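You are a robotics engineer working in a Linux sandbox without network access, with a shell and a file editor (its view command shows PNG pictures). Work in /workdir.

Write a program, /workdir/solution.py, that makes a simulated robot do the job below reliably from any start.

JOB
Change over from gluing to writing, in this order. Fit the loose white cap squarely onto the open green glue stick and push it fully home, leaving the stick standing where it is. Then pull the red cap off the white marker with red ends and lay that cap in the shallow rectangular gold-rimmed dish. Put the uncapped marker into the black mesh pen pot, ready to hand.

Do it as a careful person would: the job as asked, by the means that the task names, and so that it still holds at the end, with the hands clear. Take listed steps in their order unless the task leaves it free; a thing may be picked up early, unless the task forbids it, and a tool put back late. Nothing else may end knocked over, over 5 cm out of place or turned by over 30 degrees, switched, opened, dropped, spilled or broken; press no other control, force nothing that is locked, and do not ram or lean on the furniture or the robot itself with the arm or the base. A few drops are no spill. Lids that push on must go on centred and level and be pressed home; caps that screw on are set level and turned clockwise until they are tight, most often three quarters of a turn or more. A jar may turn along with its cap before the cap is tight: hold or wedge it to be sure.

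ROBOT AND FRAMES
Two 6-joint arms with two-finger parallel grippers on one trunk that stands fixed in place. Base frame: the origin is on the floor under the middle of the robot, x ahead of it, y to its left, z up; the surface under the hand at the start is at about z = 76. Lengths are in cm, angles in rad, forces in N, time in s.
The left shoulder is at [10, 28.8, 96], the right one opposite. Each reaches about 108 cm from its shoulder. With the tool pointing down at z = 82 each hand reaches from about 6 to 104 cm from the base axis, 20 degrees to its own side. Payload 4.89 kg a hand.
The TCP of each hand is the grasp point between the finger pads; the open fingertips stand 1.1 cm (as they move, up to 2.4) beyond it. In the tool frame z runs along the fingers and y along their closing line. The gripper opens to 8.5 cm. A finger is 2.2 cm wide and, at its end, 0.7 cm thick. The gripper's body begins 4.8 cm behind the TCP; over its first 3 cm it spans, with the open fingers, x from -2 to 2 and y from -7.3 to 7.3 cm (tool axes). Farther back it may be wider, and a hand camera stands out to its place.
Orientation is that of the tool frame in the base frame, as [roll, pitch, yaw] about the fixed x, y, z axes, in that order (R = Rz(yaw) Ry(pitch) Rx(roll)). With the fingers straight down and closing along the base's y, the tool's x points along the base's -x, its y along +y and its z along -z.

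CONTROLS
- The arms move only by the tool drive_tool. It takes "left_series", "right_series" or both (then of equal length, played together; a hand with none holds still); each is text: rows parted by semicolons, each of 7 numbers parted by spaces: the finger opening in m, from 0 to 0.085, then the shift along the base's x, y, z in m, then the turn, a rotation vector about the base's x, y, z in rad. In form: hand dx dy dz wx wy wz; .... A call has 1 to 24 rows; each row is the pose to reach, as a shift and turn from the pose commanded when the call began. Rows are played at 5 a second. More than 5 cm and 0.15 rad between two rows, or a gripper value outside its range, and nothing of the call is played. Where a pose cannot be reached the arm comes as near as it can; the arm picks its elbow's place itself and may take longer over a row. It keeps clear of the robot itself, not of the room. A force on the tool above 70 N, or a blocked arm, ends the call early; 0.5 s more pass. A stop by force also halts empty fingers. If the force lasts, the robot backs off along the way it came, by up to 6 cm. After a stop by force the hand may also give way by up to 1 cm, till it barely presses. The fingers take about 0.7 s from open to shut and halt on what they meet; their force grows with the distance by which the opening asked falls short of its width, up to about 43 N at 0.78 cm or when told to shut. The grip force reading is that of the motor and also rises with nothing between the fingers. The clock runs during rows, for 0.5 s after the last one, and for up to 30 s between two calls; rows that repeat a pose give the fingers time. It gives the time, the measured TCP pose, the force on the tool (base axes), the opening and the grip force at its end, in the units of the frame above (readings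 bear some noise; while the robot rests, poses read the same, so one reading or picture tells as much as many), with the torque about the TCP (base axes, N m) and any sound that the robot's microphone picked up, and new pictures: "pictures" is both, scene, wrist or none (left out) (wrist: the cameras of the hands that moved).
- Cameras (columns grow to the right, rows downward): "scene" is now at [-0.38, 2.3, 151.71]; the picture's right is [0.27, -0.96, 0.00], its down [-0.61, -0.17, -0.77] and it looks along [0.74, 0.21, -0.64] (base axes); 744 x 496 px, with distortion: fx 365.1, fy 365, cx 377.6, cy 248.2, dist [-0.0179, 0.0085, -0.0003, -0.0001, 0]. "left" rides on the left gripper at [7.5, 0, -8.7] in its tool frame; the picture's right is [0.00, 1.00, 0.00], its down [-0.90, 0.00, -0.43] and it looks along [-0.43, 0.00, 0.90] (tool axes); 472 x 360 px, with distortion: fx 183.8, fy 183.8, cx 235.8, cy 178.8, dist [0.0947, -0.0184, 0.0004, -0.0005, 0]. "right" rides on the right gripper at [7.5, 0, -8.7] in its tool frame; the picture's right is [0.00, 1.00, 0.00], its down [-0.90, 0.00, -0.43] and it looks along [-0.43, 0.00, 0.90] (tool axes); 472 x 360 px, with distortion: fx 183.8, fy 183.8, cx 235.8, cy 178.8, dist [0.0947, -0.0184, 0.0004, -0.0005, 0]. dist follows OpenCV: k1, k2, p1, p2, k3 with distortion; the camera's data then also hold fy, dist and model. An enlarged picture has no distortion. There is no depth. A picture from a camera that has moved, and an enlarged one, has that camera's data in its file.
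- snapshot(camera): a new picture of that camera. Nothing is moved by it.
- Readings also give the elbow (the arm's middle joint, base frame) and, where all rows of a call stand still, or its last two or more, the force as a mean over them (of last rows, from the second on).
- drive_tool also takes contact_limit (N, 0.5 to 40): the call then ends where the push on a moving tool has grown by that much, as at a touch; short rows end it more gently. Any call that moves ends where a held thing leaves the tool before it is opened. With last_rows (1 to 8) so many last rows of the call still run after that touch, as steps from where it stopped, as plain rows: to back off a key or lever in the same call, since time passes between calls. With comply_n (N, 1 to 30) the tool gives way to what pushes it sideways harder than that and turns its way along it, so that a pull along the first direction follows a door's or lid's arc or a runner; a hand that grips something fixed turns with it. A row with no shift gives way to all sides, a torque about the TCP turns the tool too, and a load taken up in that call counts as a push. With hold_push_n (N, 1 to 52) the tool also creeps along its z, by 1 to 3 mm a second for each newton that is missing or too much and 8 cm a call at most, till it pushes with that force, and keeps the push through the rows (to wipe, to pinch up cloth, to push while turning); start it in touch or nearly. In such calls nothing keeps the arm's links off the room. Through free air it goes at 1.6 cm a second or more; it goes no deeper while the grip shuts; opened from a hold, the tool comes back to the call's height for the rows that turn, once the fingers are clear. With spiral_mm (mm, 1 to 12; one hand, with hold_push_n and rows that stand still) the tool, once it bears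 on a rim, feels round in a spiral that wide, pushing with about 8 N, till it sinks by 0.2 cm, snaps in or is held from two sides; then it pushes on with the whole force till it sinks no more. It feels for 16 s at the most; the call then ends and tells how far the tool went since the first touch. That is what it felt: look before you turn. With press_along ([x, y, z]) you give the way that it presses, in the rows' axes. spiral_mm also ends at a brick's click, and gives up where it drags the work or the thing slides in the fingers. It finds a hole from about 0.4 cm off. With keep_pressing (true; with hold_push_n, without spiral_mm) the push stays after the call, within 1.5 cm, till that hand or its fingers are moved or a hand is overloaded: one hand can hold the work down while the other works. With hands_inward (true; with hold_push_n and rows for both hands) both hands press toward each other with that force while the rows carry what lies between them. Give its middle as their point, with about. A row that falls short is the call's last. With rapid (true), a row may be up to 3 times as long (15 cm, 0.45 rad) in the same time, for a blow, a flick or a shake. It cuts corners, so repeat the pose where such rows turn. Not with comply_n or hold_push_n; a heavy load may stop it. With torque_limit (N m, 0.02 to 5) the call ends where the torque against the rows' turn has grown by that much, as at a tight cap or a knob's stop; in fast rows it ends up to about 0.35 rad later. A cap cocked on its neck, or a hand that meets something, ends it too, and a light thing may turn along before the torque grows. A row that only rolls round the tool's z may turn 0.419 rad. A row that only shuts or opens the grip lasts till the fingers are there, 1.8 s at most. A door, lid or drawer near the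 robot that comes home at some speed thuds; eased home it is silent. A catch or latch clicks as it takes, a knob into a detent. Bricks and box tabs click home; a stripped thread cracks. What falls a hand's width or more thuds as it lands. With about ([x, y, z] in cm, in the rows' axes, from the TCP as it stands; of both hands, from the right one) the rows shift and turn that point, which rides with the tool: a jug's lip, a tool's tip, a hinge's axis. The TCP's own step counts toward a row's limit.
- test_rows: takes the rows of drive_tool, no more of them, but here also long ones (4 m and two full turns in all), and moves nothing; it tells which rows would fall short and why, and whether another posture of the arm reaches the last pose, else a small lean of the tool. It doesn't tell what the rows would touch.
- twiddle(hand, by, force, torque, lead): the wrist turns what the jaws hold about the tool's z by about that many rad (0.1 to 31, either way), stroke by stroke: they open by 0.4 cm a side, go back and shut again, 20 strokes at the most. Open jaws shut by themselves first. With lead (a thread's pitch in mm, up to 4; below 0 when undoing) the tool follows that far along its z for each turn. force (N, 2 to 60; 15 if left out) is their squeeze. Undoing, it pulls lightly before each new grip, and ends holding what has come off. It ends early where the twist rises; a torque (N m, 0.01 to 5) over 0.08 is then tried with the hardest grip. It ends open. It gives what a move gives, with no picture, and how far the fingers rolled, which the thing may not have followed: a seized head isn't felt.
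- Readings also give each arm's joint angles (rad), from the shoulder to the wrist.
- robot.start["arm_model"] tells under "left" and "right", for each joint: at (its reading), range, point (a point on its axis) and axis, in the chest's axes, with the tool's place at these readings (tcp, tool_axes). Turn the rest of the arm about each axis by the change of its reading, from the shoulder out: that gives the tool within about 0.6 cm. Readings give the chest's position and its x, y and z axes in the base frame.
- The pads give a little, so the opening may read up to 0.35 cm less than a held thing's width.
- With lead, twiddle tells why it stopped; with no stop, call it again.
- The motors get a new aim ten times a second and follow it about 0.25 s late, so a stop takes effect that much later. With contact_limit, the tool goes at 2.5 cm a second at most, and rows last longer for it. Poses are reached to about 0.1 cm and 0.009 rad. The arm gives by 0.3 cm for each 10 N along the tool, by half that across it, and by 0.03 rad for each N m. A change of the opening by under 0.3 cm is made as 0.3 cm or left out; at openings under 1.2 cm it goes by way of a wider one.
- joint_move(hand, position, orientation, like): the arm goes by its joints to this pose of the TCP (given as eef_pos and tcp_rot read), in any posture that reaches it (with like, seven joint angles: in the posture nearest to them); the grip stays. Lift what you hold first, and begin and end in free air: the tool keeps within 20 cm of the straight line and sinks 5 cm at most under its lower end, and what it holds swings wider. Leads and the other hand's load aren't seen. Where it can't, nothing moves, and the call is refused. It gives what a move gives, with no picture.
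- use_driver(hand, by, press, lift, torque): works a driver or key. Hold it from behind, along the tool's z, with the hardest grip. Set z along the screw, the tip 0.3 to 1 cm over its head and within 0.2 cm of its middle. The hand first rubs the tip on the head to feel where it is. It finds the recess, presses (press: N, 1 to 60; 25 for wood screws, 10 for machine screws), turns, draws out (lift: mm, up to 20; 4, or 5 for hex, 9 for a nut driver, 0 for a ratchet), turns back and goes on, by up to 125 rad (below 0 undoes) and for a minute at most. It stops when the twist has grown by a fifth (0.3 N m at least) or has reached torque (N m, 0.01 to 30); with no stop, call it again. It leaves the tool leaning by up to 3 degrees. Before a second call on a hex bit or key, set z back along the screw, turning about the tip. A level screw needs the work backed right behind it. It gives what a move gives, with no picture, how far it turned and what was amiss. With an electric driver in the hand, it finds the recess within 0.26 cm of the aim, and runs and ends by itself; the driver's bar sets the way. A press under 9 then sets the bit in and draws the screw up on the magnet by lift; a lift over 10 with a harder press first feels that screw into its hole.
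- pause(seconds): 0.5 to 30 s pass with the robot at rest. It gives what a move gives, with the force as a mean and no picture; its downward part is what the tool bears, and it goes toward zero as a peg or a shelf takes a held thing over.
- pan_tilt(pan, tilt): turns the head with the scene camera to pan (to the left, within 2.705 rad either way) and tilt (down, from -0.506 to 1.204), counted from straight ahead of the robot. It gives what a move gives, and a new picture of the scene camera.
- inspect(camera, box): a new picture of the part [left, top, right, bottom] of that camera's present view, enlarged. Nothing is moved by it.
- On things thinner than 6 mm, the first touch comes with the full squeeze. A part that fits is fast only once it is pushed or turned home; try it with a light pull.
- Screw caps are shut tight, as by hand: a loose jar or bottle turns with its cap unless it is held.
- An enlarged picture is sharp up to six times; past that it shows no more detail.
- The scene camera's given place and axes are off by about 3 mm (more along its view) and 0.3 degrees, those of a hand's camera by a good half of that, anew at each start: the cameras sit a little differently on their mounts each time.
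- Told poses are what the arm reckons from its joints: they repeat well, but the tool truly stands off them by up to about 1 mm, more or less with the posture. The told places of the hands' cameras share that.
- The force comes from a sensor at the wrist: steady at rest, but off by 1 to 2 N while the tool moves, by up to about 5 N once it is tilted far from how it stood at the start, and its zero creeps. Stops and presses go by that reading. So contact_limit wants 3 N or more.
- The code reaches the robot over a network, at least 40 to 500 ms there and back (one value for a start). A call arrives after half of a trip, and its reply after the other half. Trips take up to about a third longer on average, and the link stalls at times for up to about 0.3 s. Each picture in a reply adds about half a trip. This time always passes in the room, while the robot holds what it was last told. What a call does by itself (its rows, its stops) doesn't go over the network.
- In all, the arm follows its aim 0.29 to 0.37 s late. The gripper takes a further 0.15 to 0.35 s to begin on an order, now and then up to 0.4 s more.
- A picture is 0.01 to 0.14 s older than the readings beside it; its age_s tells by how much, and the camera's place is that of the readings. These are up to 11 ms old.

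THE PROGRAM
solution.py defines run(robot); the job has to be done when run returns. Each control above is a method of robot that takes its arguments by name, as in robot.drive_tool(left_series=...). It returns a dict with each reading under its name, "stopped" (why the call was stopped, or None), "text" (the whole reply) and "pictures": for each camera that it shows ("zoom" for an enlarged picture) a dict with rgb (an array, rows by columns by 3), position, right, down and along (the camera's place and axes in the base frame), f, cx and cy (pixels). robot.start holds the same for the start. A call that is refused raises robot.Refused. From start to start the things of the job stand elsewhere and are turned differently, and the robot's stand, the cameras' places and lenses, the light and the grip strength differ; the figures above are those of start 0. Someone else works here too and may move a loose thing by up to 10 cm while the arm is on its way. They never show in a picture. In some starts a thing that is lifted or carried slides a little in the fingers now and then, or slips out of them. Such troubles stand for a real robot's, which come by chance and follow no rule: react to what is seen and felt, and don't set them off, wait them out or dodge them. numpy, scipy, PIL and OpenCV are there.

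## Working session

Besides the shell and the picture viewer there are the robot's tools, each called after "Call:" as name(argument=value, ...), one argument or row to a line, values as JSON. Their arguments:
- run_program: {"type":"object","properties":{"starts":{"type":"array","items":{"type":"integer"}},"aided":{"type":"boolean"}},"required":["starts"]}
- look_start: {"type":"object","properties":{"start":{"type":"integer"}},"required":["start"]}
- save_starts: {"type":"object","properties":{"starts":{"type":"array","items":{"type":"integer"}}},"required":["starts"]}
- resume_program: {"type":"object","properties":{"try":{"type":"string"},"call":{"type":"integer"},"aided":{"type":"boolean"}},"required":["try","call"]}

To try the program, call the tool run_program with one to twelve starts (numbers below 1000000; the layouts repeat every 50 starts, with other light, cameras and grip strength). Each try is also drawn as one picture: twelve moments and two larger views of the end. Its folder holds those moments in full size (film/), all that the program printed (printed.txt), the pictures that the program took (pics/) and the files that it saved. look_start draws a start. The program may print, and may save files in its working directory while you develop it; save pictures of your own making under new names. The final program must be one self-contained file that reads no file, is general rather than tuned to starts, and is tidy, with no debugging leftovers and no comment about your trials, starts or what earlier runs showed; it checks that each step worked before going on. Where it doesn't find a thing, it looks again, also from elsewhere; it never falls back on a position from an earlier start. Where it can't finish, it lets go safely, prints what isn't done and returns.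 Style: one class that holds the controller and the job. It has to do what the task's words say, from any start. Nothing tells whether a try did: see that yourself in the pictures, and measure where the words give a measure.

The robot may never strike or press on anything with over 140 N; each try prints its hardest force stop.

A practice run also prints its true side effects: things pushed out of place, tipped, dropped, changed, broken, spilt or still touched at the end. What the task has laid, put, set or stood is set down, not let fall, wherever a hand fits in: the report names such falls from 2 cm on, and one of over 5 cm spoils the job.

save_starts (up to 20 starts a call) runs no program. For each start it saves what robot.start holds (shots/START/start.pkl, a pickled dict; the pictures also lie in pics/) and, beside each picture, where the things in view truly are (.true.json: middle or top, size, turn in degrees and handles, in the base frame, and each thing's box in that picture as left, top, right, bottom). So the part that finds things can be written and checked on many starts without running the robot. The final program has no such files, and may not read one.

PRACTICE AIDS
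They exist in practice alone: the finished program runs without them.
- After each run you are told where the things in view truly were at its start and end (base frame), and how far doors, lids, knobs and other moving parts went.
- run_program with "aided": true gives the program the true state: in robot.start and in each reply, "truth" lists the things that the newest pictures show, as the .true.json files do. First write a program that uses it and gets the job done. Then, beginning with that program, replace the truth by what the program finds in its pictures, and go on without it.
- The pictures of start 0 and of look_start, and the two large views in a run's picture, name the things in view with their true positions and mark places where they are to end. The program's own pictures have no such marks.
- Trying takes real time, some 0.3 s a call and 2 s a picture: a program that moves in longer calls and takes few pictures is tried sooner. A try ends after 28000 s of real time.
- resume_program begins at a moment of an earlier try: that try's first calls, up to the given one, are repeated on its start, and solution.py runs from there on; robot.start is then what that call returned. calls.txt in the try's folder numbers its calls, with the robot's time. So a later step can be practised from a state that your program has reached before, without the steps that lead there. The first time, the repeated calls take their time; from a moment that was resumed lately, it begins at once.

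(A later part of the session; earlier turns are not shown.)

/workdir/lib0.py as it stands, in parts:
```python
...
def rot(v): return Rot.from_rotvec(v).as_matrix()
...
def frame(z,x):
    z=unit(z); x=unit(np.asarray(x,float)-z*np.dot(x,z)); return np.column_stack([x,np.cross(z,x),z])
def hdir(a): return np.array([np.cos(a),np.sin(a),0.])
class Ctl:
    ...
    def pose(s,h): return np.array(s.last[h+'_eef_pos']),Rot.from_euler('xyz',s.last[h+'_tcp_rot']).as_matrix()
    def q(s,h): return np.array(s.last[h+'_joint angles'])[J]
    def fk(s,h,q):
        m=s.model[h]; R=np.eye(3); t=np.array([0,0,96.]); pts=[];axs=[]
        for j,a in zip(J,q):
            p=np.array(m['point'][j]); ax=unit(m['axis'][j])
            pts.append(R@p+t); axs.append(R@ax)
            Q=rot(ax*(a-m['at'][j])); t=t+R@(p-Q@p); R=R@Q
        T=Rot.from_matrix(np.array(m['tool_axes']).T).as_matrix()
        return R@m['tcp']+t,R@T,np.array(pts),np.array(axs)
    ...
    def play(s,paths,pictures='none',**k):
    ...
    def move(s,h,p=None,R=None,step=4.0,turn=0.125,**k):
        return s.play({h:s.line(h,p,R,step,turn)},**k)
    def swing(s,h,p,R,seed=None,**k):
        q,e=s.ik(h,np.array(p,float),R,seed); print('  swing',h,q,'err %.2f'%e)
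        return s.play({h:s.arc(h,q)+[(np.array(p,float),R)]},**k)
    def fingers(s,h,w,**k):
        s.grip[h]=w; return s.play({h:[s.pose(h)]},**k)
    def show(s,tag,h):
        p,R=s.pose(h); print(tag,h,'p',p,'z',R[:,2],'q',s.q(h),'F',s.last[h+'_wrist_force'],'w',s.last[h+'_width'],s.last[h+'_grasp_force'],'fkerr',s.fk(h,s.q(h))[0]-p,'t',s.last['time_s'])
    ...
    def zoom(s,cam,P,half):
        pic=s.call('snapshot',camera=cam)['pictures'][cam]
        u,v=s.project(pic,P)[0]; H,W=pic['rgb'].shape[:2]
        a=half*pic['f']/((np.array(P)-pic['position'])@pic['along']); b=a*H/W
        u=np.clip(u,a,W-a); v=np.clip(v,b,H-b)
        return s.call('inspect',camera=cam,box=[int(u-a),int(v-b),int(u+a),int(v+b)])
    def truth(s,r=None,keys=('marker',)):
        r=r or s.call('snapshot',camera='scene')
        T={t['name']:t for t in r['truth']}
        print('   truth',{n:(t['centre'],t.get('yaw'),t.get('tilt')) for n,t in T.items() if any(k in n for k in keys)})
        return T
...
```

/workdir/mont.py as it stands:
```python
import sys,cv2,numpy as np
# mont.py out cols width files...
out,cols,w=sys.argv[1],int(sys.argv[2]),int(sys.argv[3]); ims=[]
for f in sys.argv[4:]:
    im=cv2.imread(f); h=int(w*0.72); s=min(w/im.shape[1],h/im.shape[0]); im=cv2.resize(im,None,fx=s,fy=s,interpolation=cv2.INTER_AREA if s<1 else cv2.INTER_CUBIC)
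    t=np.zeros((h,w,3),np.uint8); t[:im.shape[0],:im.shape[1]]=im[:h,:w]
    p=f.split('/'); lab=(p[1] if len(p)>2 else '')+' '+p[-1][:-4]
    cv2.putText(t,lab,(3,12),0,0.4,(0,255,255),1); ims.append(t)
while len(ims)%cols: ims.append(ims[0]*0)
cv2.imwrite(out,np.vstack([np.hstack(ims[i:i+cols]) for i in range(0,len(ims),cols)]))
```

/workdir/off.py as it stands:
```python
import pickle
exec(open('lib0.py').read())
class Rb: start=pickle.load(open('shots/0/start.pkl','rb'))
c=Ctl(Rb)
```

View /workdir/v/m.png

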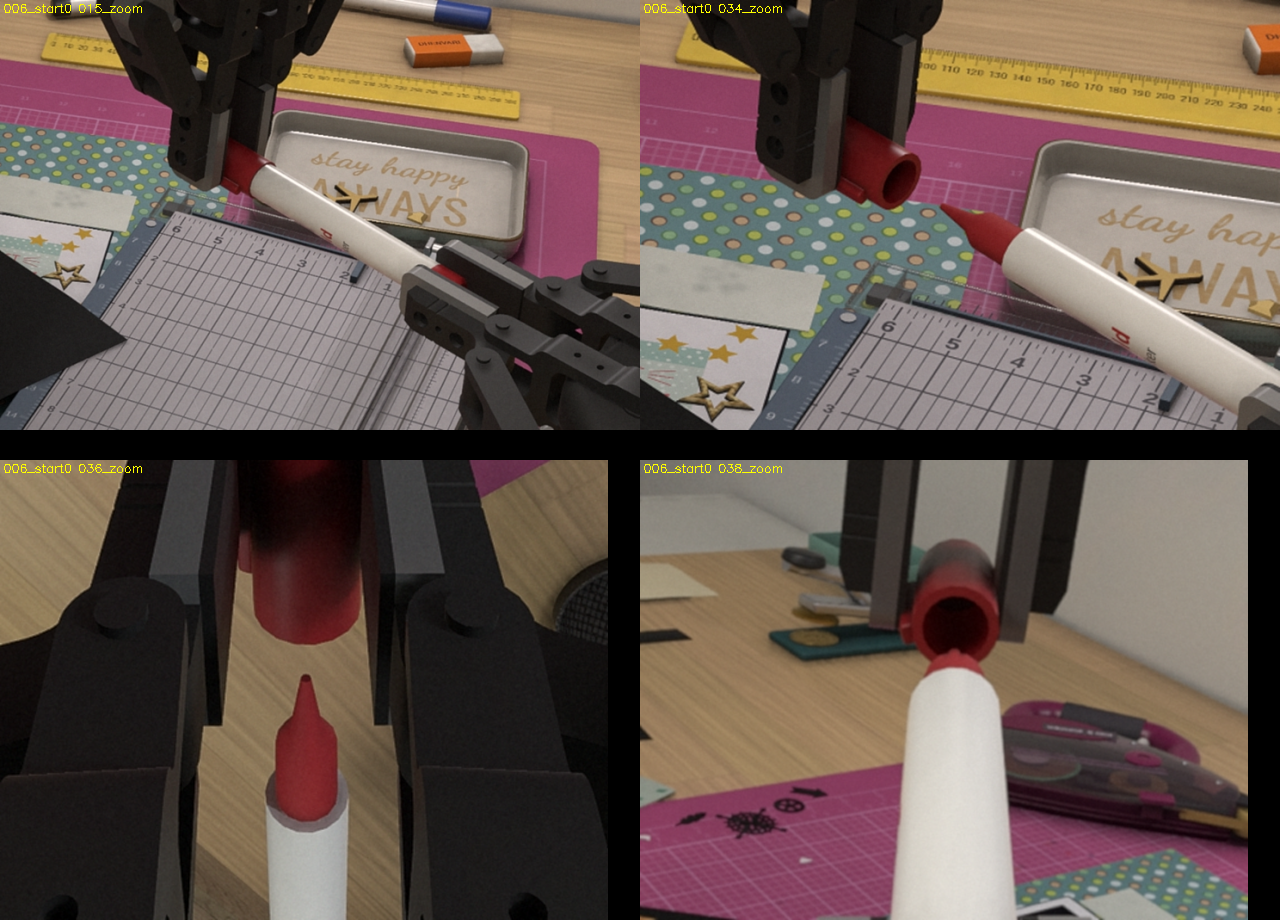

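```bash
cd /workdir; cat > e3.py <<'E'
def run(robot):
    c=Ctl(robot); c.grip={'left':0,'right':0}
    a=hdir(np.radians(55))
    def rel(tag):
        T={t['name']:t for t in c.last['truth']}
        if 'red marker cap' not in T: print(tag,'no cap'); return 0
        p,R=c.pose('right'); d=np.array(T['red marker cap']['centre'])-T['red marker']['centre']
        print(tag,'gap %.2f'%(d@R[:,2]-5.3),'off %.2f'%np.linalg.norm(d-(d@R[:,2])*R[:,2]),'tilt',T['red marker']['tilt'],T['red marker cap']['tilt'],'t',c.last['time_s'],[l for l in c.last['text'].split('\n') if 'hear' in l])
        return d@R[:,2]-5.3
    c.move('left',c.pose('left')[0]-3.6*a,step=0.5,pictures='scene'); rel('back')
    c.fingers('left',4); rel('open')
    c.move('left',c.pose('left')[0]+8*Z+5*a,step=2,pictures='scene'); rel('away')
    p,R=c.pose('right'); side=np.cross(Z,a)
    c.zoom('scene',p+12*a,6)
    for deg in range(6,70,3):
        c.move('right',p,rot(side*np.radians(deg))@R,turn=0.03)
        g=rel('deg %d'%deg)
        if abs(g)>4: break
E
cat lib0.py e3.py > solution.py
```

```text
(no output)
```

Call:
resume_program(
  try="006_start0",
  call=26,
  aided=true,
)

```text
start 0: the program ran to its end; ended at 90 s after 27 calls; force stops 0; side effects: red marker is still touched; picture: runs/007_start0/film.png
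truly, at the start (base frame, cm): glue stick middle [52.3, 33.2, 80.1], turned -137.0 degrees; red marker middle [60.1, 9.1, 76.8], turned 0.0 degrees; gold-rimmed dish middle [115.8, 0.7, 77.1], turned -90.0 degrees; pen pot middle [73.7, -23.0, 80.9], turned 25.0 degrees; glue stick cap middle [62.0, 27.0, 77.3], turned -90.0 degrees
truly, at the end (base frame, cm): glue stick middle [52.3, 33.2, 80.1], turned -137.0 degrees; red marker middle [68.2, -0.3, 97.6], turned -100.0 degrees; gold-rimmed dish middle [115.8, 0.7, 77.1], turned -90.0 degrees; pen pot middle [73.7, -23.0, 80.9], turned 25.0 degrees; red marker cap middle [69.3, 1.5, 92.1], turned -101.0 degrees; gold button middle [83.6, -7.0, 77.4], turned 97.0 degrees; gold button middle [83.5, -4.9, 76.8], turned -90.0 degrees; gold button middle [83.9, -6.0, 77.1], turned 46.0 degrees; gold button middle [83.5, -8.0, 77.1], turned 63.0 degrees; gold button middle [82.8, -8.9, 76.8], turned -56.0 degrees; gold button middle [85.0, -6.1, 76.8], turned -39.0 degrees; gold button middle [84.6, -8.1, 76.8], turned -22.0 degrees; gold button middle [86.2, -6.5, 77.1], turned 80.0 degrees; clear charm box middle [86.5, -7.9, 77.6], turned -102.0 degrees; gold button middle [87.0, -5.7, 76.8], turned -5.0 degrees; gold button middle [86.6, -7.7, 76.8], turned 12.0 degrees
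truly, parts that move: trimmer rail turns from 0 (shut) to 100 (open) degrees: -0 at the start, -0 to -0 on the way, -0 at the end; swing-out ruler turns from 0 (shut) to 90 (open) degrees: 0 at the start, 0 to 0 on the way, 0 at the end
back gap 0.61 off 0.10 tilt 89 89 t 48.8 []
open gap 0.52 off 0.02 tilt 89 90 t 50.6 []
away gap 0.52 off 0.02 tilt 89 90 t 52.8 []
deg 6 gap 0.50 off 0.08 tilt 95 96 t 55.6 []
deg 9 gap 0.54 off 0.11 tilt 98 99 t 57.2 []
deg 12 gap 0.49 off 0.10 tilt 101 102 t 58.9 []
deg 15 gap 0.58 off 0.04 tilt 104 105 t 60.5 []
deg 18 gap 0.59 off 0.02 tilt 107 108 t 62.1 []
deg 21 gap 0.55 off 0.04 tilt 110 111 t 63.7 []
deg 24 gap 0.54 off 0.03 tilt 113 115 t 65.4 []
deg 27 gap 0.58 off 0.12 tilt 116 117 t 67.1 []
deg 30 gap 0.52 off 0.09 tilt 119 120 t 68.7 []
deg 33 gap 0.51 off 0.11 tilt 122 123 t 70.3 []
deg 36 gap 0.55 off 0.13 tilt 125 126 t 72.0 []
deg 39 gap 0.56 off 0.09 tilt 128 129 t 73.6 []
deg 42 gap 0.57 off 0.03 tilt 131 132 t 75.2 []
deg 45 gap 0.52 off 0.14 tilt 134 135 t 76.9 []
deg 48 gap 0.49 off 0.03 tilt 137 138 t 78.5 []
deg 51 gap 0.52 off 0.10 tilt 140 141 t 80.1 []
deg 54 gap 0.59 off 0.17 tilt 143 144 t 81.8 []
deg 57 gap 0.55 off 0.14 tilt 146 147 t 83.4 []
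deg 60 gap 0.56 off 0.06 tilt 149 150 t 85.0 []
deg 63 gap 0.58 off 0.08 tilt 152 153 t 86.7 []
deg 66 gap 0.49 off 0.12 tilt 155 156 t 88.2 []
deg 69 gap 0.61 off 0.05 tilt 158 159 t 89.9 []
```

```bash
cd /workdir; cat > e3.py <<'E'
def run(robot):
    c=Ctl(robot); c.grip={'left':0,'right':0}
    a=hdir(np.radians(55))
    def rel(tag):
        T={t['name']:t for t in c.last['truth']}
        if 'red marker cap' not in T: print(tag,'no cap'); return 9
        p,R=c.pose('right'); d=np.array(T['red marker cap']['centre'])-T['red marker']['centre']
        print(tag,'gap %.2f'%(d@R[:,2]-5.3),'off %.2f'%np.linalg.norm(d-(d@R[:,2])*R[:,2]),'tilt',T['red marker']['tilt'],T['red marker cap']['tilt'],[l for l in c.last['text'].split('\n') if 'hear' in l] or '')
        return d@R[:,2]-5.3
    pl=c.pose('left')[0]; p,R=c.pose('right'); side=np.cross(Z,a)
    for gap in (0.9,1.2,1.5,1.8):
        c.move('left',pl-(4.1-gap)*a,step=0.5,pictures='scene'); rel('set %.1f'%gap)
        c.fingers('left',4); rel('open')
        c.move('left',c.pose('left')[0]+8*Z+5*a,step=2); 
        c.zoom('scene',p+12*a,6)
        for deg in range(10,61,5):
            c.move('right',p,rot(side*np.radians(deg))@R,turn=0.05)
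            g=rel('deg %d'%deg)
            if abs(g)>4: return
        c.move('right',p,R); g=rel('level')
        c.move('left',pl-(4.1-g)*a+4*Z);c.move('left',pl-(4.1-g)*a,step=2); c.fingers('left',0)
E
cat lib0.py e3.py > solution.py
```

```text
(no output)
```

Call:
resume_program(
  try="006_start0",
  call=26,
  aided=true,
)

```text
start 0: the program ran to its end; ended at 93 s after 29 calls; force stops 0; side effects: red marker is still touched; picture: runs/008_start0/film.png
truly, at the start (base frame, cm): glue stick middle [52.3, 33.2, 80.1], turned -137.0 degrees; red marker middle [60.1, 9.1, 76.8], turned 0.0 degrees; gold-rimmed dish middle [115.8, 0.7, 77.1], turned -90.0 degrees; pen pot middle [73.7, -23.0, 80.9], turned 25.0 degrees; glue stick cap middle [62.0, 27.0, 77.3], turned -90.0 degrees
truly, at the end (base frame, cm): glue stick middle [52.3, 33.2, 80.1], turned -137.0 degrees; red marker middle [70.4, 2.8, 101.1], turned -79.0 degrees; gold-rimmed dish middle [115.8, 0.7, 77.1], turned -90.0 degrees; pen pot middle [73.7, -23.0, 80.9], turned 25.0 degrees; red marker cap middle [76.0, 11.9, 78.3], turned 143.0 degrees; gold button middle [83.6, -7.0, 77.4], turned 97.0 degrees; gold button middle [83.5, -4.9, 76.8], turned -90.0 degrees; gold button middle [83.9, -6.0, 77.1], turned 46.0 degrees; gold button middle [83.5, -8.0, 77.1], turned 63.0 degrees; gold button middle [82.8, -8.9, 76.8], turned -56.0 degrees; gold button middle [85.0, -6.1, 76.8], turned -39.0 degrees; gold button middle [84.6, -8.1, 76.8], turned -22.0 degrees; gold button middle [86.2, -6.5, 77.1], turned 80.0 degrees; clear charm box middle [86.5, -7.9, 77.6], turned -102.0 degrees; gold button middle [87.0, -5.7, 76.8], turned -5.0 degrees;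 gold button middle [86.6, -7.7, 76.8], turned 12.0 degrees
truly, parts that move: trimmer rail turns from 0 (shut) to 100 (open) degrees: -0 at the start, -0 to -0 on the way, -0 at the end
set 0.9 gap 0.97 off 0.11 tilt 89 89 
open gap 0.89 off 0.11 tilt 89 93 
deg 10 gap 0.92 off 0.13 tilt 99 105 
deg 15 gap 0.93 off 0.12 tilt 104 110 
deg 20 gap 0.96 off 0.18 tilt 109 115 
deg 25 gap 0.87 off 0.14 tilt 114 120 
deg 30 gap 0.98 off 0.09 tilt 119 125 
deg 35 gap 1.01 off 0.21 tilt 125 130 
deg 40 gap 0.97 off 0.13 tilt 129 134 
deg 45 gap 1.00 off 0.13 tilt 134 140 
deg 50 gap 1.00 off 0.14 tilt 139 145 
deg 55 gap 0.95 off 0.16 tilt 144 150 
deg 60 gap 1.07 off 0.23 tilt 149 155 
level gap 0.97 off 0.20 tilt 89 96 
set 1.2 gap 1.16 off 0.18 tilt 89 97 
open gap 1.17 off 0.47 tilt 90 108 
deg 10 gap 1.20 off 0.50 tilt 99 118 
deg 15 gap 1.16 off 0.56 tilt 104 123 
deg 20 gap 1.15 off 0.55 tilt 109 128 
deg 25 gap 14.10 off 16.05 tilt 115 90 ['heard: thud']
```

```bash
cd /workdir; cat > e3.py <<'E'
def run(robot):
    c=Ctl(robot); c.grip={'left':0,'right':0}
    a=hdir(np.radians(55))
    def rel(tag):
        T={t['name']:t for t in c.last['truth']}
        if 'red marker cap' not in T: print(tag,'no cap'); return 9
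        p,R=c.pose('right'); d=np.array(T['red marker cap']['centre'])-T['red marker']['centre']
        print(tag,'gap %.2f'%(d@R[:,2]-5.3),'off %.2f'%np.linalg.norm(d-(d@R[:,2])*R[:,2]),'tilt',T['red marker']['tilt'],T['red marker cap']['tilt'],'q6 %.2f'%c.q('right')[5],[l for l in c.last['text'].split('\n') if 'hear' in l] or '')
        return d@R[:,2]-5.3
    pl=c.pose('left')[0]; p,R=c.pose('right'); side=np.cross(Z,a)
    gap=0.7
    c.move('left',pl-(4.1-gap)*a,step=0.5,pictures='scene'); rel('set %.1f'%gap)
    c.fingers('left',4); rel('open')
    c.move('left',c.pose('left')[0]+8*Z+5*a,step=2); 
    R=rot(side*np.radians(18))@R
    c.move('right',p,R); rel('tilted')
    for i in range(14):
        c.move('right',p,rot(R[:,2]*(-1.0 if i%2==0 else 0))@R)
        g=rel('roll %d'%i)
        if abs(g)>4: return
E
cat lib0.py e3.py > solution.py
```

```text
(no output)
```

Call:
resume_program(
  try="006_start0",
  call=26,
  aided=true,
)

```text
start 0: the program ran to its end; ended at 96 s after 18 calls; force stops 0; side effects: red marker is still touched; picture: runs/009_start0/film.png
truly, at the start (base frame, cm): glue stick middle [52.3, 33.2, 80.1], turned -137.0 degrees; red marker middle [60.1, 9.1, 76.8], turned 0.0 degrees; gold-rimmed dish middle [115.8, 0.7, 77.1], turned -90.0 degrees; pen pot middle [73.7, -23.0, 80.9], turned 25.0 degrees; glue stick cap middle [62.0, 27.0, 77.3], turned -90.0 degrees
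truly, at the end (base frame, cm): glue stick middle [52.3, 33.2, 80.1], turned -137.0 degrees; red marker middle [70.5, 3.1, 101.9], turned -71.0 degrees; gold-rimmed dish middle [115.8, 0.7, 77.1], turned -90.0 degrees; pen pot middle [73.7, -23.0, 80.9], turned 25.0 degrees; red marker cap middle [73.7, 7.8, 100.0], turned -72.0 degrees; gold button middle [83.6, -7.0, 77.4], turned 97.0 degrees; gold button middle [83.5, -4.9, 76.8], turned -90.0 degrees; gold button middle [83.9, -6.0, 77.1], turned 46.0 degrees; gold button middle [83.5, -8.0, 77.1], turned 63.0 degrees; gold button middle [82.8, -8.9, 76.8], turned -56.0 degrees; gold button middle [85.0, -6.1, 76.8], turned -39.0 degrees; gold button middle [84.6, -8.1, 76.8], turned -22.0 degrees; gold button middle [86.2, -6.5, 77.1], turned 80.0 degrees; clear charm box middle [86.5, -7.9, 77.6], turned -102.0 degrees; gold button middle [87.0, -5.7, 76.8], turned -5.0 degrees; gold button middle [86.6, -7.7, 76.8], turned 12.0 degrees
truly, parts that move: trimmer rail turns from 0 (shut) to 100 (open) degrees: -0 at the start, -0 to -0 on the way, -0 at the end
set 0.7 gap 0.89 off 0.09 tilt 89 89 q6 3.03 
open gap 0.75 off 0.12 tilt 89 91 q6 3.03 
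tilted gap 0.77 off 0.11 tilt 107 109 q6 2.71 
roll 0 gap 0.69 off 0.07 tilt 107 109 q6 1.71 
roll 1 gap 0.74 off 0.12 tilt 107 109 q6 2.71 
roll 2 gap 0.73 off 0.13 tilt 107 109 q6 1.71 
roll 3 gap 0.69 off 0.08 tilt 107 109 q6 2.71 
roll 4 gap 0.77 off 0.09 tilt 107 109 q6 1.71 
roll 5 gap 0.77 off 0.08 tilt 107 109 q6 2.70 
roll 6 gap 0.78 off 0.14 tilt 107 109 q6 1.71 
roll 7 gap 0.77 off 0.11 tilt 107 109 q6 2.72 
roll 8 gap 0.73 off 0.13 tilt 108 110 q6 1.71 
roll 9 gap 0.77 off 0.14 tilt 107 109 q6 2.71 
roll 10 gap 0.80 off 0.12 tilt 108 110 q6 1.71 
roll 11 gap 0.80 off 0.15 tilt 107 109 q6 2.71 
roll 12 gap 0.80 off 0.14 tilt 107 109 q6 1.71 
roll 13 gap 0.69 off 0.10 tilt 107 109 q6 2.72
```

```bash
cd /workdir; cat > e3.py <<'E'
def run(robot):
    c=Ctl(robot); c.grip={'left':0,'right':0}
    a=hdir(np.radians(55))
    def rel(tag):
        T={t['name']:t for t in c.last['truth']}
        if 'red marker cap' not in T: print(tag,'no cap'); return 9
        p,R=c.pose('right'); d=np.array(T['red marker cap']['centre'])-T['red marker']['centre']
        print(tag,'gap %.2f'%(d@R[:,2]-5.3),'droop',T['red marker cap']['tilt']-T['red marker']['tilt'],[l for l in c.last['text'].split('\n') if 'hear' in l] or '',end=' | ')
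        return d@R[:,2]-5.3
    pl=c.pose('left')[0]; p,R=c.pose('right'); side=np.cross(Z,a)
    gap=0.92
    c.move('left',pl-(4.1-gap)*a,step=0.5,pictures='scene'); rel('set %.1f'%gap)
    c.fingers('left',4); rel('open')
    c.move('left',c.pose('left')[0]+8*Z+5*a,step=2); 
    R=rot(side*np.radians(18))@R
    c.move('right',p,R); rel('tilted')
    for i in range(20):
        c.move('right',p,rot(R[:,2]*(-1.0 if i%2==0 else 0))@R)
        g=rel('roll %d'%i)
        if abs(g)>4: break
    c.move('right',[55,-30,110])
    c.grip['left']=8.5
    c.swing('left',[100,8,100],frame([.5,-.2,-1],-X),pictures='wrist')
    c.zoom('left',[114,0.7,77],12)
    T={t['name']:t for t in c.last['truth']}
    for n,t in T.items():
        if 'button' not in n: print(n,t.get('centre'),t.get('size'),t.get('yaw'),t.get('foot_top_z'))
    c.swing('left',[100,8,92],frame([1,-.3,-1],-X),pictures='wrist')
    c.zoom('left',[114,0.7,77],11)
    T={t['name']:t for t in c.last['truth']}
    for n,t in T.items():
        if 'button' not in n: print(n,t.get('centre'),t.get('size'),t.get('yaw'),t.get('foot_top_z'))
E
cat lib0.py e3.py > solution.py
```

```text
(no output)
```

Call:
resume_program(
  try="006_start0",
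  call=26,
  aided=true,
)

```text
start 0: the program ran to its end; ended at 107 s after 25 calls; force stops 0; side effects: red marker is still touched; picture: runs/010_start0/film.png
truly, at the start (base frame, cm): glue stick middle [52.3, 33.2, 80.1], turned -137.0 degrees; red marker middle [60.1, 9.1, 76.8], turned 0.0 degrees; gold-rimmed dish middle [115.8, 0.7, 77.1], turned -90.0 degrees; pen pot middle [73.7, -23.0, 80.9], turned 25.0 degrees; glue stick cap middle [62.0, 27.0, 77.3], turned -90.0 degrees
truly, at the end (base frame, cm): glue stick middle [52.3, 33.2, 80.1], turned -137.0 degrees; red marker middle [58.7, -24.4, 107.8], turned -70.0 degrees; gold-rimmed dish middle [115.8, 0.7, 77.1], turned -90.0 degrees; pen pot middle [73.7, -23.0, 80.9], turned 25.0 degrees; width stop middle [107.3, 1.4, 78.0], slid to 0.0 (shut 0.0, open 9.0); paper trimmer middle [91.8, 6.3, 77.4], turned -102.0 degrees; swing-out ruler middle [95.0, 16.4, 77.2], turned to 0.0 degrees (shut 0.0, open 90.0); open glitter star middle [102.5, 18.1, 76.5], turned -50.0 degrees; trimmer rail middle [89.3, 0.8, 77.8], turned to -0.0 degrees (shut 0.0, open 100.0); black offcut middle [95.6, -3.1, 76.6], its own corners [[90.7, -0.3, 76.4], [94.5, -8.6, 76.3], [100.5, -5.9, 76.5], [96.7, 2.4, 76.5]], 100% lying open; camper card middle [104.6, -3.3, 76.6], its own corners [[99.8, 0.8, 76.5], [99.3, -6.8, 76.7], [109.5, -7.4, 76.5], [110.0, 0.1, 76.4]], 100% lying open; card with little trees middle [105.4, -2.8, 76.5], its own corners [[100.3, 1.1, 76.4], [100.2, -6.5, 76.6], [110.4, -6.6, 76.3], [110.5, 0.9, 76.3]], 100% lying open; gold aeroplane middle [114.1, 2.8, 76.8], turned -68.0 degrees; pink craft mat middle [97.0, 23.1, 76.1], turned -90.0 degrees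; gold diamond charm middle [113.1, -1.2, 76.8], turned -65.0 degrees; dotted scrapbook page middle [102.5, 25.4, 76.3], its own corners [[87.2, 40.8, 76.3], [87.2, 10.1, 76.3], [117.8, 10.1, 76.3], [117.8, 40.8, 76.3]], 100% lying open
truly, parts that move: trimmer rail turns from 0 (shut) to 100 (open) degrees: -0 at the start, -0 to -0 on the way, -0 at the end; swing-out ruler turns from 0 (shut) to 90 (open) degrees: 0 at the start, 0 to 0 on the way, 0 at the end; width stop slides from 0 (shut) to 90 (open) mm: 0 at the start, 0 to 0 on the way, 0 at the end
.89 droop 5  | tilted gap 0.97 droop 6  | roll 0 gap 0.99 droop 4  | roll 1 gap 0.94 droop 6  | roll 2 gap 1.02 droop 6  | roll 3 gap 0.94 droop 7  | roll 4 gap 0.97 droop 7  | roll 5 gap 1.08 droop 7  | roll 6 gap 0.94 droop 7  | roll 7 gap 1.08 droop 9  | roll 8 gap 1.08 droop 9  | roll 9 gap 1.02 droop 10  | roll 10 gap 1.00 droop 11  | roll 11 gap 1.00 droop 13  | roll 12 gap 1.01 droop 15  | roll 13 gap 6.55 droop 23  |   swing left [0.19 1.22 0.2  1.9  1.48 0.26] err 0.00
glue stick [52.3, 33.2, 80.1] [2.5, 2.5, 8.3] -137.0 [76.0, 84.3]
red marker [58.7, -24.4, 107.8] [1.4, 1.4, 12.2] -70.0 [105.1, 110.5]
gold-rimmed dish [115.8, 0.7, 77.1] [15.8, 11.2, 1.8] -90.0 [76.2, 78.0]
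pen pot [73.7, -23.0, 80.9] [8.0, 8.0, 9.8] 25.0 [76.0, 85.8]
width stop [107.3, 1.4, 78.0] None None None
paper trimmer [91.8, 6.3, 77.4] [22.0, 36.3, 2.3] -102.0 [76.2, 78.6]
swing-out ruler [95.0, 16.4, 77.2] None None None
open glitter star [102.5, 18.1, 76.5] [2.7, 2.6, 0.2] -50.0 [76.4, 76.6]
trimmer rail [89.3, 0.8, 77.8] None None None
black offcut [95.6, -3.1, 76.6] None None None
camper card [104.6, -3.3, 76.6] None None None
card with little trees [105.4, -2.8, 76.5] None None None
gold aeroplane [114.1, 2.8, 76.8] [3.2, 3.0, 0.3] -68.0 [76.6, 76.9]
gold diamond charm [113.1, -1.2, 76.8] [1.3, 1.2, 0.3] -65.0 [76.6, 76.9]
pink craft mat [97.0, 23.1, 76.1] [69.5, 57.1, 0.2] -90.0 [76.0, 76.2]
dotted scrapbook page [102.5, 25.4, 76.3] None None None
  swing left [0.2  1.1  0.84 2.74 1.5  0.34] err 0.00
glue stick [52.3, 33.2, 80.1] [2.5, 2.5, 8.3] -137.0 [76.0, 84.3]
red marker [58.7, -24.4, 107.8] [1.4, 1.4, 12.2] -70.0 [105.1, 110.5]
gold-rimmed dish [115.8, 0.7, 77.1] [15.8, 11.2, 1.8] -90.0 [76.2, 78.0]
pen pot [73.7, -23.0, 80.9] [8.0, 8.0, 9.8] 25.0 [76.0, 85.8]
width stop [107.3, 1.4, 78.0] None None None
paper trimmer [91.8, 6.3, 77.4] [22.0, 36.3, 2.3] -102.0 [76.2, 78.6]
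swing-out ruler [95.0, 16.4, 77.2] None None None
open glitter star [102.5, 18.1, 76.5] [2.7, 2.6, 0.2] -50.0 [76.4, 76.6]
trimmer rail [89.3, 0.8, 77.8] None None None
peach striped card [105.2, -1.9, 76.3] None None None
camper card [104.6, -3.3, 76.6] None None None
card with little trees [105.4, -2.8, 76.5] None None None
gold aeroplane [114.1, 2.8, 76.8] [3.2, 3.0, 0.3] -68.0 [76.6, 76.9]
pink craft mat [97.0, 23.1, 76.1] [69.5, 57.1, 0.2] -90.0 [76.0, 76.2]
gold diamond charm [113.1, -1.2, 76.8] [1.3, 1.2, 0.3] -65.0 [76.6, 76.9]
dotted scrapbook page [102.5, 25.4, 76.3] None None None
```

```bash
cd /workdir; python3 mont.py v/m.png 2 640 runs/010_start0/pics/*_zoom.png
```

```text
(no output)
```

View /workdir/v/m.png

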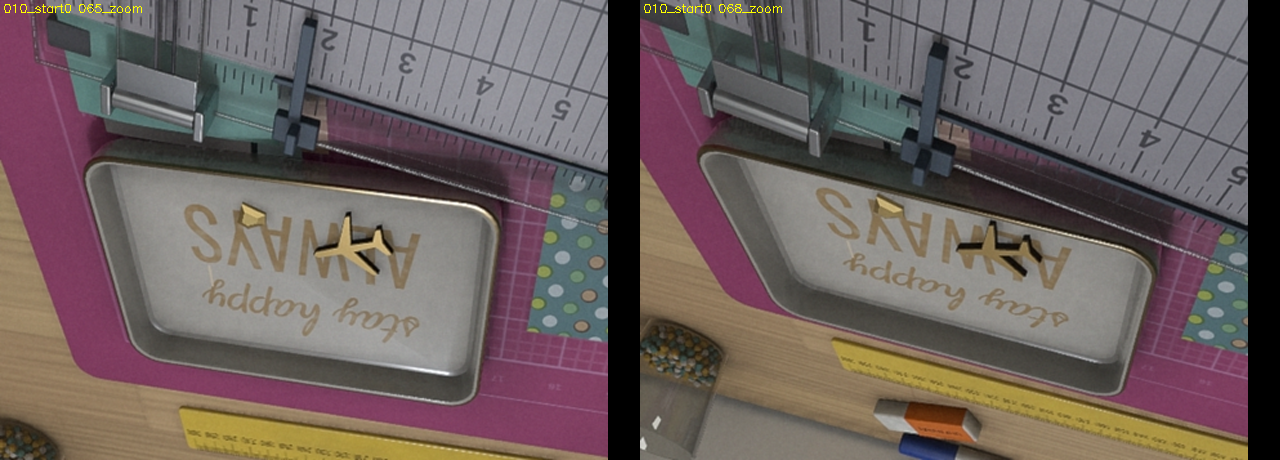

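```bash
cd /workdir; cat > t2.py <<'E'
exec(open('off.py').read())
from scipy.optimize import minimize
for L,name in ((11.4,'marker'),(16.6,'pencil')):
  for wz in (86,88,90,92,94):
    for delta in (0,10,20,30):
        d=np.radians(delta)
        def tip(x):
            q=np.array([0.2,x[0],0.1,x[1],x[2],3.0]); p,R,pts,ax=c.fk('left',q)
            u=R@np.array([np.sin(d),0,np.cos(d)]); return p+R@[0.4*(delta>5),0,2.35]+L*u,u,pts,R
        r=minimize(lambda x:-np.hypot(*(tip(x)[0][:2]-[6,42])),[1.55,2.7,1.57],constraints=[{'type':'eq','fun':lambda x:tip(x)[0][2]-79.6},{'type':'ineq','fun':lambda x:tip(x)[2][3][2]-wz}])
        t,u,pts,R=tip(r.x); print('%s wz%d d%d r %.1f s %.0f p %.0f wz %.1f q5 %.2f'%(name,wz,delta,-r.fun,np.degrees(np.arcsin(-u[2])),np.degrees(np.arcsin(-R[2,2])),pts[3][2],r.x[2]),end=' | ')
    print()
E
python3 t2.py
cat > e4.py <<'E'
def run(robot):
    c=Ctl(robot); K=('glue',)
    T=c.truth(robot.start,K)
    cap=np.array(T['glue stick cap']['centre']); st=np.array(T['glue stick']['centre'])
    R=frame(-Z,-X); h='left'
    c.grip[h]=5
    c.swing(h,[cap[0],cap[1],88],R,pictures='wrist')
    c.zoom(h,cap,4)
    c.move(h,[cap[0],cap[1],78.9],step=2); c.show('down',h)
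    c.fingers(h,2.2); c.show('grip',h)
    c.move(h,[cap[0],cap[1],88.5],step=2); c.truth(c.last,K)
    c.move(h,[st[0],st[1],88.0],step=2,pictures='wrist'); c.truth(c.last,K); c.show('over',h)
    c.zoom(h,[st[0],st[1],83.5],4.5)
    c.zoom('scene',[st[0],st[1],83.5],8)
    c.swing('right',[st[0]+2,st[1]-18,92],frame([0,1,-.9],[0,1,1]),[0.6,0.5,1.8,2.6,0.9,-1.0]); c.show('r','right')
    c.zoom('right',[st[0],st[1],83],6)
    for z in np.arange(86.4,83.5,-0.2):
        c.play({h:[(np.array([st[0],st[1],z]),R)]*2})
        T={t['name']:t for t in c.last['truth']}
        print('z %.1f'%z,c.pose(h)[0][2],c.last[h+'_wrist_force'],T['glue stick cap']['centre'],T['glue stick cap']['tilt'],T['glue stick']['centre'],T['glue stick']['tilt'],[l for l in c.last['text'].split('\n') if 'hear' in l] or '')
        if c.last[h+'_wrist_force'][2]>30: break
    c.zoom('right',[st[0],st[1],83],6)
E
cat lib0.py e4.py > solution.py
```

```text
marker wz86 d0 r 120.8 s 24 p 24 wz 86.0 q5 1.40 | marker wz86 d10 r 121.3 s 17 p 27 wz 86.0 q5 1.41 | marker wz86 d20 r 121.5 s 10 p 30 wz 86.0 q5 1.41 | marker wz86 d30 r 121.4 s 3 p 33 wz 86.0 q5 1.42 | 
marker wz88 d0 r 120.6 s 27 p 27 wz 88.0 q5 1.41 | marker wz88 d10 r 121.2 s 20 p 30 wz 88.0 q5 1.41 | marker wz88 d20 r 121.3 s 13 p 33 wz 88.0 q5 1.42 | marker wz88 d30 r 121.2 s 6 p 36 wz 88.0 q5 1.42 | 
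marker wz90 d0 r 120.3 s 30 p 30 wz 90.0 q5 1.41 | marker wz90 d10 r 120.8 s 23 p 33 wz 90.0 q5 1.41 | marker wz90 d20 r 121.0 s 16 p 36 wz 90.0 q5 1.42 | marker wz90 d30 r 120.9 s 9 p 39 wz 90.0 q5 1.42 | 
marker wz92 d0 r 119.8 s 33 p 33 wz 92.0 q5 1.41 | marker wz92 d10 r 120.4 s 26 p 36 wz 92.0 q5 1.42 | marker wz92 d20 r 120.5 s 19 p 39 wz 92.0 q5 1.42 | marker wz92 d30 r 120.4 s 12 p 42 wz 92.0 q5 1.42 | 
marker wz94 d0 r 119.2 s 36 p 36 wz 94.0 q5 1.41 | marker wz94 d10 r 119.7 s 29 p 39 wz 94.0 q5 1.42 | marker wz94 d20 r 119.9 s 22 p 42 wz 94.0 q5 1.42 | marker wz94 d30 r 119.8 s 15 p 45 wz 94.0 q5 1.43 | 
pencil wz86 d0 r 125.9 s 21 p 21 wz 86.0 q5 1.40 | pencil wz86 d10 r 126.5 s 15 p 25 wz 86.0 q5 1.41 | pencil wz86 d20 r 126.7 s 9 p 29 wz 86.0 q5 1.42 | pencil wz86 d30 r 126.6 s 3 p 33 wz 86.0 q5 1.42 | 
pencil wz88 d0 r 125.8 s 24 p 24 wz 88.0 q5 1.41 | pencil wz88 d10 r 126.4 s 18 p 28 wz 88.0 q5 1.41 | pencil wz88 d20 r 126.6 s 12 p 32 wz 88.0 q5 1.42 | pencil wz88 d30 r 126.5 s 5 p 35 wz 88.0 q5 1.42 | 
pencil wz90 d0 r 125.5 s 27 p 27 wz 90.0 q5 1.41 | pencil wz90 d10 r 126.2 s 21 p 31 wz 90.0 q5 1.42 | pencil wz90 d20 r 126.4 s 14 p 34 wz 90.0 q5 1.42 | pencil wz90 d30 r 126.2 s 8 p 38 wz 90.0 q5 1.43 | 
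pencil wz92 d0 r 125.1 s 29 p 29 wz 92.0 q5 1.41 | pencil wz92 d10 r 125.7 s 23 p 33 wz 92.0 q5 1.42 | pencil wz92 d20 r 126.0 s 17 p 37 wz 92.0 q5 1.42 | pencil wz92 d30 r 125.8 s 10 p 40 wz 92.0 q5 1.43 | 
pencil wz94 d0 r 124.6 s 32 p 32 wz 94.0 q5 1.41 | pencil wz94 d10 r 125.2 s 26 p 36 wz 94.0 q5 1.42 | pencil wz94 d20 r 125.4 s 19 p 39 wz 94.0 q5 1.43 | pencil wz94 d30 r 125.3 s 13 p 43 wz 94.0 q5 1.43 | 
```

Call:
run_program(
  starts=[0],
  aided=true,
)

```text
start 0: the program crashed; ended at 20 s after 13 calls; force stops 0; side effects: glue stick/cap is still touched; picture: runs/011_start0/film.png
truly, at the start (base frame, cm): glue stick middle [52.3, 33.2, 80.1], turned -137.0 degrees; red marker middle [60.1, 9.1, 76.8], turned 0.0 degrees; gold-rimmed dish middle [115.8, 0.7, 77.1], turned -90.0 degrees; pen pot middle [73.7, -23.0, 80.9], turned 25.0 degrees; glue stick cap middle [62.0, 27.0, 77.3], turned -90.0 degrees
truly, at the end (base frame, cm): glue stick middle [52.3, 33.2, 80.1], turned -137.0 degrees; red marker middle [60.1, 9.1, 76.8], turned 0.0 degrees; gold-rimmed dish middle [115.8, 0.7, 77.1], turned -90.0 degrees; pen pot middle [73.7, -23.0, 80.9], turned 25.0 degrees; glue stick cap middle [52.4, 33.2, 86.5], turned -90.0 degrees; red marker cap middle [60.2, 14.4, 76.8], turned 0.0 degrees; gold button middle [83.5, -4.9, 76.8], turned -90.0 degrees; gold button middle [83.9, -6.0, 77.1], turned 46.0 degrees; gold button middle [83.1, -6.9, 76.8], turned -73.0 degrees; gold button middle [83.6, -7.0, 77.4], turned 97.0 degrees; big sheet of black cardstock middle [90.2, 30.2, 76.6], its own corners [[84.8, 47.1, 76.4], [72.6, 32.7, 76.3], [95.6, 13.4, 77.7], [107.8, 27.7, 76.5]], 100% lying open; gold button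 middle [83.5, -8.0, 77.1], turned 63.0 degrees; orange wheel-print strip middle [90.6, 38.6, 76.5], its own corners [[82.5, 44.6, 76.4], [97.3, 30.8, 76.5], [98.8, 32.5, 76.5], [84.0, 46.3, 76.4]], 100% lying open; trimmer rail middle [89.3, 0.8, 77.8], turned to -0.0 degrees (shut 0.0, open 100.0); gold button middle [86.2, -6.5, 77.1], turned 80.0 degrees; paper trimmer middle [91.8, 6.3, 77.4], turned -102.0 degrees
truly, parts that move: swing-out ruler turns from 0 (shut) to 90 (open) degrees: 0 at the start, 0 to 0 on the way, 0 at the end; trimmer rail turns from 0 (shut) to 100 (open) degrees: -0 at the start, -0 to -0 on the way, -0 at the end
   truth {'glue stick': ([52.3, 33.2, 80.1], -137.0, 0), 'glue stick cap': ([62.0, 27.0, 77.3], -90.0, 0)}
  swing left [0.03 0.36 1.85 2.21 1.57 0.03] err 0.00
down left p [61.99 27.   78.97] z [ 0.  0. -1.] q [0.03 0.52 1.92 2.44 1.57 0.03] F [0.9, -0.4, 0.3] w 5.05 0.1 fkerr [-0.08  0.04 -0.06] t 6.2
grip left p [61.96 27.   78.87] z [ 0.  0. -1.] q [0.03 0.52 1.92 2.44 1.57 0.03] F [0.9, -0.3, -0.1] w 2.64 20.8 fkerr [ 0.02  0.04 -0.03] t 8.2
   truth {'glue stick': ([52.3, 33.2, 80.1], -137.0, 0), 'glue stick cap': ([62.0, 27.0, 87.0], -90.0, 0)}
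   truth {'glue stick': ([52.3, 33.2, 80.1], -137.0, 0), 'glue stick cap': ([52.3, 33.2, 86.5], -90.0, 0)}
over left p [52.32 33.24 88.06] z [ 0.  0. -1.] q [-0.1   0.13  2.16  2.29  1.57 -0.1 ] F [1.2, -0.1, -1.0] w 2.64 20.3 fkerr [ 0.   -0.01  0.03] t 13.0
  swing right [ 0.47  0.6   1.75  2.81  0.84 -3.05] err 30.42
Traceback (most recent call last):
  File "solution.py", line 109, in run
    c.swing('right',[st[0]+2,st[1]-18,92],frame([0,1,-.9],[0,1,1]),[0.6,0.5,1.8,2.6,0.9,-1.0]); c.show('r','right')
    ~~~~~~~^^^^^^^^^^^^^^^^^^^^^^^^^^^^^^^^^^^^^^^^^^^^^^^^^^^^^^^^^^^^^^^^^^^^^^^^^^^^^^^^^^^
  File "solution.py", line 75, in swing
    return s.play({h:s.arc(h,q)+[(np.array(p,float),R)]},**k)
           ~~~~~~^^^^^^^^^^^^^^^^^^^^^^^^^^^^^^^^^^^^^^^^^^^^
  File "solution.py", line 55, in play
    r=s.call('drive_tool',**{h+'_series':';'.join(v) for h,v in rows.items()},pictures=pictures if i>=n else 'none',**k)
  File "solution.py", line 38, in call
    r=getattr(s.robot,name)(**k)
Refused: row 10 steps farther than a row can; nothing moved
```

```bash
cd /workdir; cat runs/011_start0/calls.txt | tr '\n' ';'; cat > e4.py <<'E'
def run(robot):
    c=Ctl(robot); K=('glue',)
    st=np.array([52.3,33.2,80.1])
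    R=frame(-Z,-X); h='left'
    c.grip[h]=2.2
    c.swing('right',[st[0]-2,st[1]-17,91],frame([0,1,-.7],[-1,0,0]),[0.6,0.5,1.8,2.6,0.9,1.0]); c.show('r','right')
    c.zoom('right',[st[0],st[1],82.5],7.5)
    for z in np.arange(86.4,83.0,-0.2):
        c.play({h:[(np.array([st[0],st[1],z]),R)]*2})
        T={t['name']:t for t in c.last['truth']}
        print('z %.1f'%z,c.pose(h)[0][2],c.last[h+'_wrist_force'],T['glue stick cap']['centre'],T['glue stick cap']['tilt'],T['glue stick']['centre'],T['glue stick']['tilt'],[l for l in c.last['text'].split('\n') if 'hear' in l] or '')
        if c.last[h+'_wrist_force'][2]>30: break
    c.zoom('right',[st[0],st[1],82.5],7.5)
E
cat lib0.py e4.py > solution.py
```

```text
1 3.1 s drive_tool;2 3.5 s snapshot;3 3.9 s inspect;4 6.2 s drive_tool;5 8.2 s drive_tool;6 10.4 s drive_tool;7 13.0 s drive_tool;8 13.3 s snapshot;9 13.6 s inspect;10 14.0 s snapshot;11 14.3 s inspect;12 20.1 s drive_tool;
```

Call:
resume_program(
  try="011_start0",
  call=12,
  aided=true,
)

```text
start 0: the program ran to its end; ended at 51 s after 24 calls; force stops 0; side effects: glue stick/cap is still touched; picture: runs/012_start0/film.png
truly, at the start (base frame, cm): glue stick middle [52.3, 33.2, 80.1], turned -137.0 degrees; red marker middle [60.1, 9.1, 76.8], turned 0.0 degrees; gold-rimmed dish middle [115.8, 0.7, 77.1], turned -90.0 degrees; pen pot middle [73.7, -23.0, 80.9], turned 25.0 degrees; glue stick cap middle [62.0, 27.0, 77.3], turned -90.0 degrees
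truly, at the end (base frame, cm): glue stick middle [52.3, 33.2, 80.1], turned -136.0 degrees; red marker middle [60.1, 9.1, 76.8], turned 0.0 degrees; gold-rimmed dish middle [115.8, 0.7, 77.1], turned -90.0 degrees; pen pot middle [73.7, -23.0, 80.9], turned 25.0 degrees; glue stick cap middle [52.3, 33.2, 84.0], turned -90.0 degrees; red marker cap middle [60.2, 14.4, 76.8], turned 0.0 degrees; big sheet of black cardstock middle [90.2, 30.2, 76.6], its own corners [[84.8, 47.1, 76.4], [72.6, 32.7, 76.3], [95.6, 13.4, 77.7], [107.8, 27.7, 76.5]], 100% lying open; orange wheel-print strip middle [90.6, 38.6, 76.5], its own corners [[82.5, 44.6, 76.4], [97.3, 30.8, 76.5], [98.8, 32.5, 76.5], [84.0, 46.3, 76.4]], 100% lying open; gold button middle [83.9, -6.0, 77.1], turned 46.0 degrees; gold button middle [83.6, -7.0, 77.4], turned 97.0 degrees; trimmer rail middle [89.3, 0.8, 77.8], turned to -0.0 degrees (shut 0.0, open 100.0); fern card middle [86.8, 59.9, 76.3], its own corners [[80.5, 60.7, 76.0], [84.3, 54.1, 76.3], [93.1, 59.2, 76.2], [89.4, 65.8, 76.0]], 100% lying open; paper trimmer middle [91.8, 6.3, 77.4], turned -102.0 degrees; gold button middle [86.2, -6.5, 77.1], turned 80.0 degrees
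truly, parts that move: swing-out ruler turns from 0 (shut) to 90 (open) degrees: 0 at the start, 0 to 0 on the way, 0 at the end; trimmer rail turns from 0 (shut) to 100 (open) degrees: -0 at the start, -0 to -0 on the way, -0 at the end
  swing right [0.48 0.63 1.86 3.07 0.76 0.74] err 0.00
r right p [50.33 16.19 90.99] z [ 0.    0.82 -0.57] q [0.48 0.63 1.86 3.08 0.76 0.74] F [0.4, -0.9, 0.4] w 8.53 0.0 fkerr [ 0.01  0.02 -0.03] t 27.0
z 86.4 86.41 [1.0, 0.1, 0.4] [52.3, 33.2, 84.9] 0 [52.3, 33.2, 80.1] 0 
z 86.2 86.2 [0.5, -0.4, -0.2] [52.3, 33.2, 84.7] 0 [52.3, 33.2, 80.1] 0 
z 86.0 86.0 [0.6, -0.9, 0.2] [52.3, 33.2, 84.5] 1 [52.3, 33.2, 80.1] 0 
z 85.8 85.81 [0.4, -0.5, 0.1] [52.4, 33.2, 84.3] 0 [52.3, 33.2, 80.2] 0 
z 85.6 85.62 [0.3, -0.2, 0.8] [52.4, 33.2, 84.1] 0 [52.3, 33.2, 80.2] 0 
z 85.4 85.6 [-0.1, -0.4, 4.8] [52.4, 33.2, 84.1] 0 [52.3, 33.2, 80.1] 0 
z 85.2 85.47 [-0.1, -0.2, 11.7] [52.4, 33.2, 84.0] 0 [52.4, 33.2, 80.1] 0 ['heard: snap']
z 85.0 85.16 [-0.2, -1.5, 16.8] [52.4, 33.2, 84.0] 0 [52.4, 33.2, 80.1] 0 
z 84.8 84.85 [0.4, -0.5, 17.4] [52.4, 33.2, 84.0] 0 [52.4, 33.2, 80.1] 0 
z 84.6 84.6 [0.8, 0.2, 16.0] [52.3, 33.2, 84.0] 0 [52.3, 33.2, 80.1] 0 
z 84.4 84.51 [0.7, -1.6, 19.2] [52.4, 33.2, 84.0] 0 [52.4, 33.2, 80.1] 0 
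z 84.2 84.09 [1.4, -1.3, 16.6] [52.3, 33.2, 84.0] 0 [52.3, 33.2, 80.1] 0 
z 84.0 84.06 [1.2, 0.5, 18.7] [52.3, 33.2, 84.0] 0 [52.3, 33.2, 80.1] 0 
z 83.8 83.74 [0.3, 0.2, 17.1] [52.4, 33.2, 84.0] 0 [52.4, 33.2, 80.1] 0 
z 83.6 83.67 [1.1, -0.5, 19.1] [52.3, 33.2, 84.0] 0 [52.3, 33.2, 80.1] 0 
z 83.4 83.3 [0.0, 0.2, 16.3] [52.4, 33.2, 84.0] 0 [52.4, 33.2, 80.1] 0 
z 83.2 83.26 [0.4, -1.0, 18.0] [52.3, 33.2, 84.0] 0 [52.3, 33.2, 80.1] 0 
z 83.0 82.92 [0.7, -0.2, 16.1] [52.3, 33.2, 84.0] 0 [52.3, 33.2, 80.1] 0
```

```bash
cd /workdir; ls runs/012_start0/pics/*_zoom.png;  python3 mont.py v/m.png 2 600 runs/011_start0/pics/*_zoom.png $(ls runs/012_start0/pics/*_zoom.png | tail -2)
```

```text
runs/012_start0/pics/021_zoom.png
runs/012_start0/pics/045_zoom.png
```

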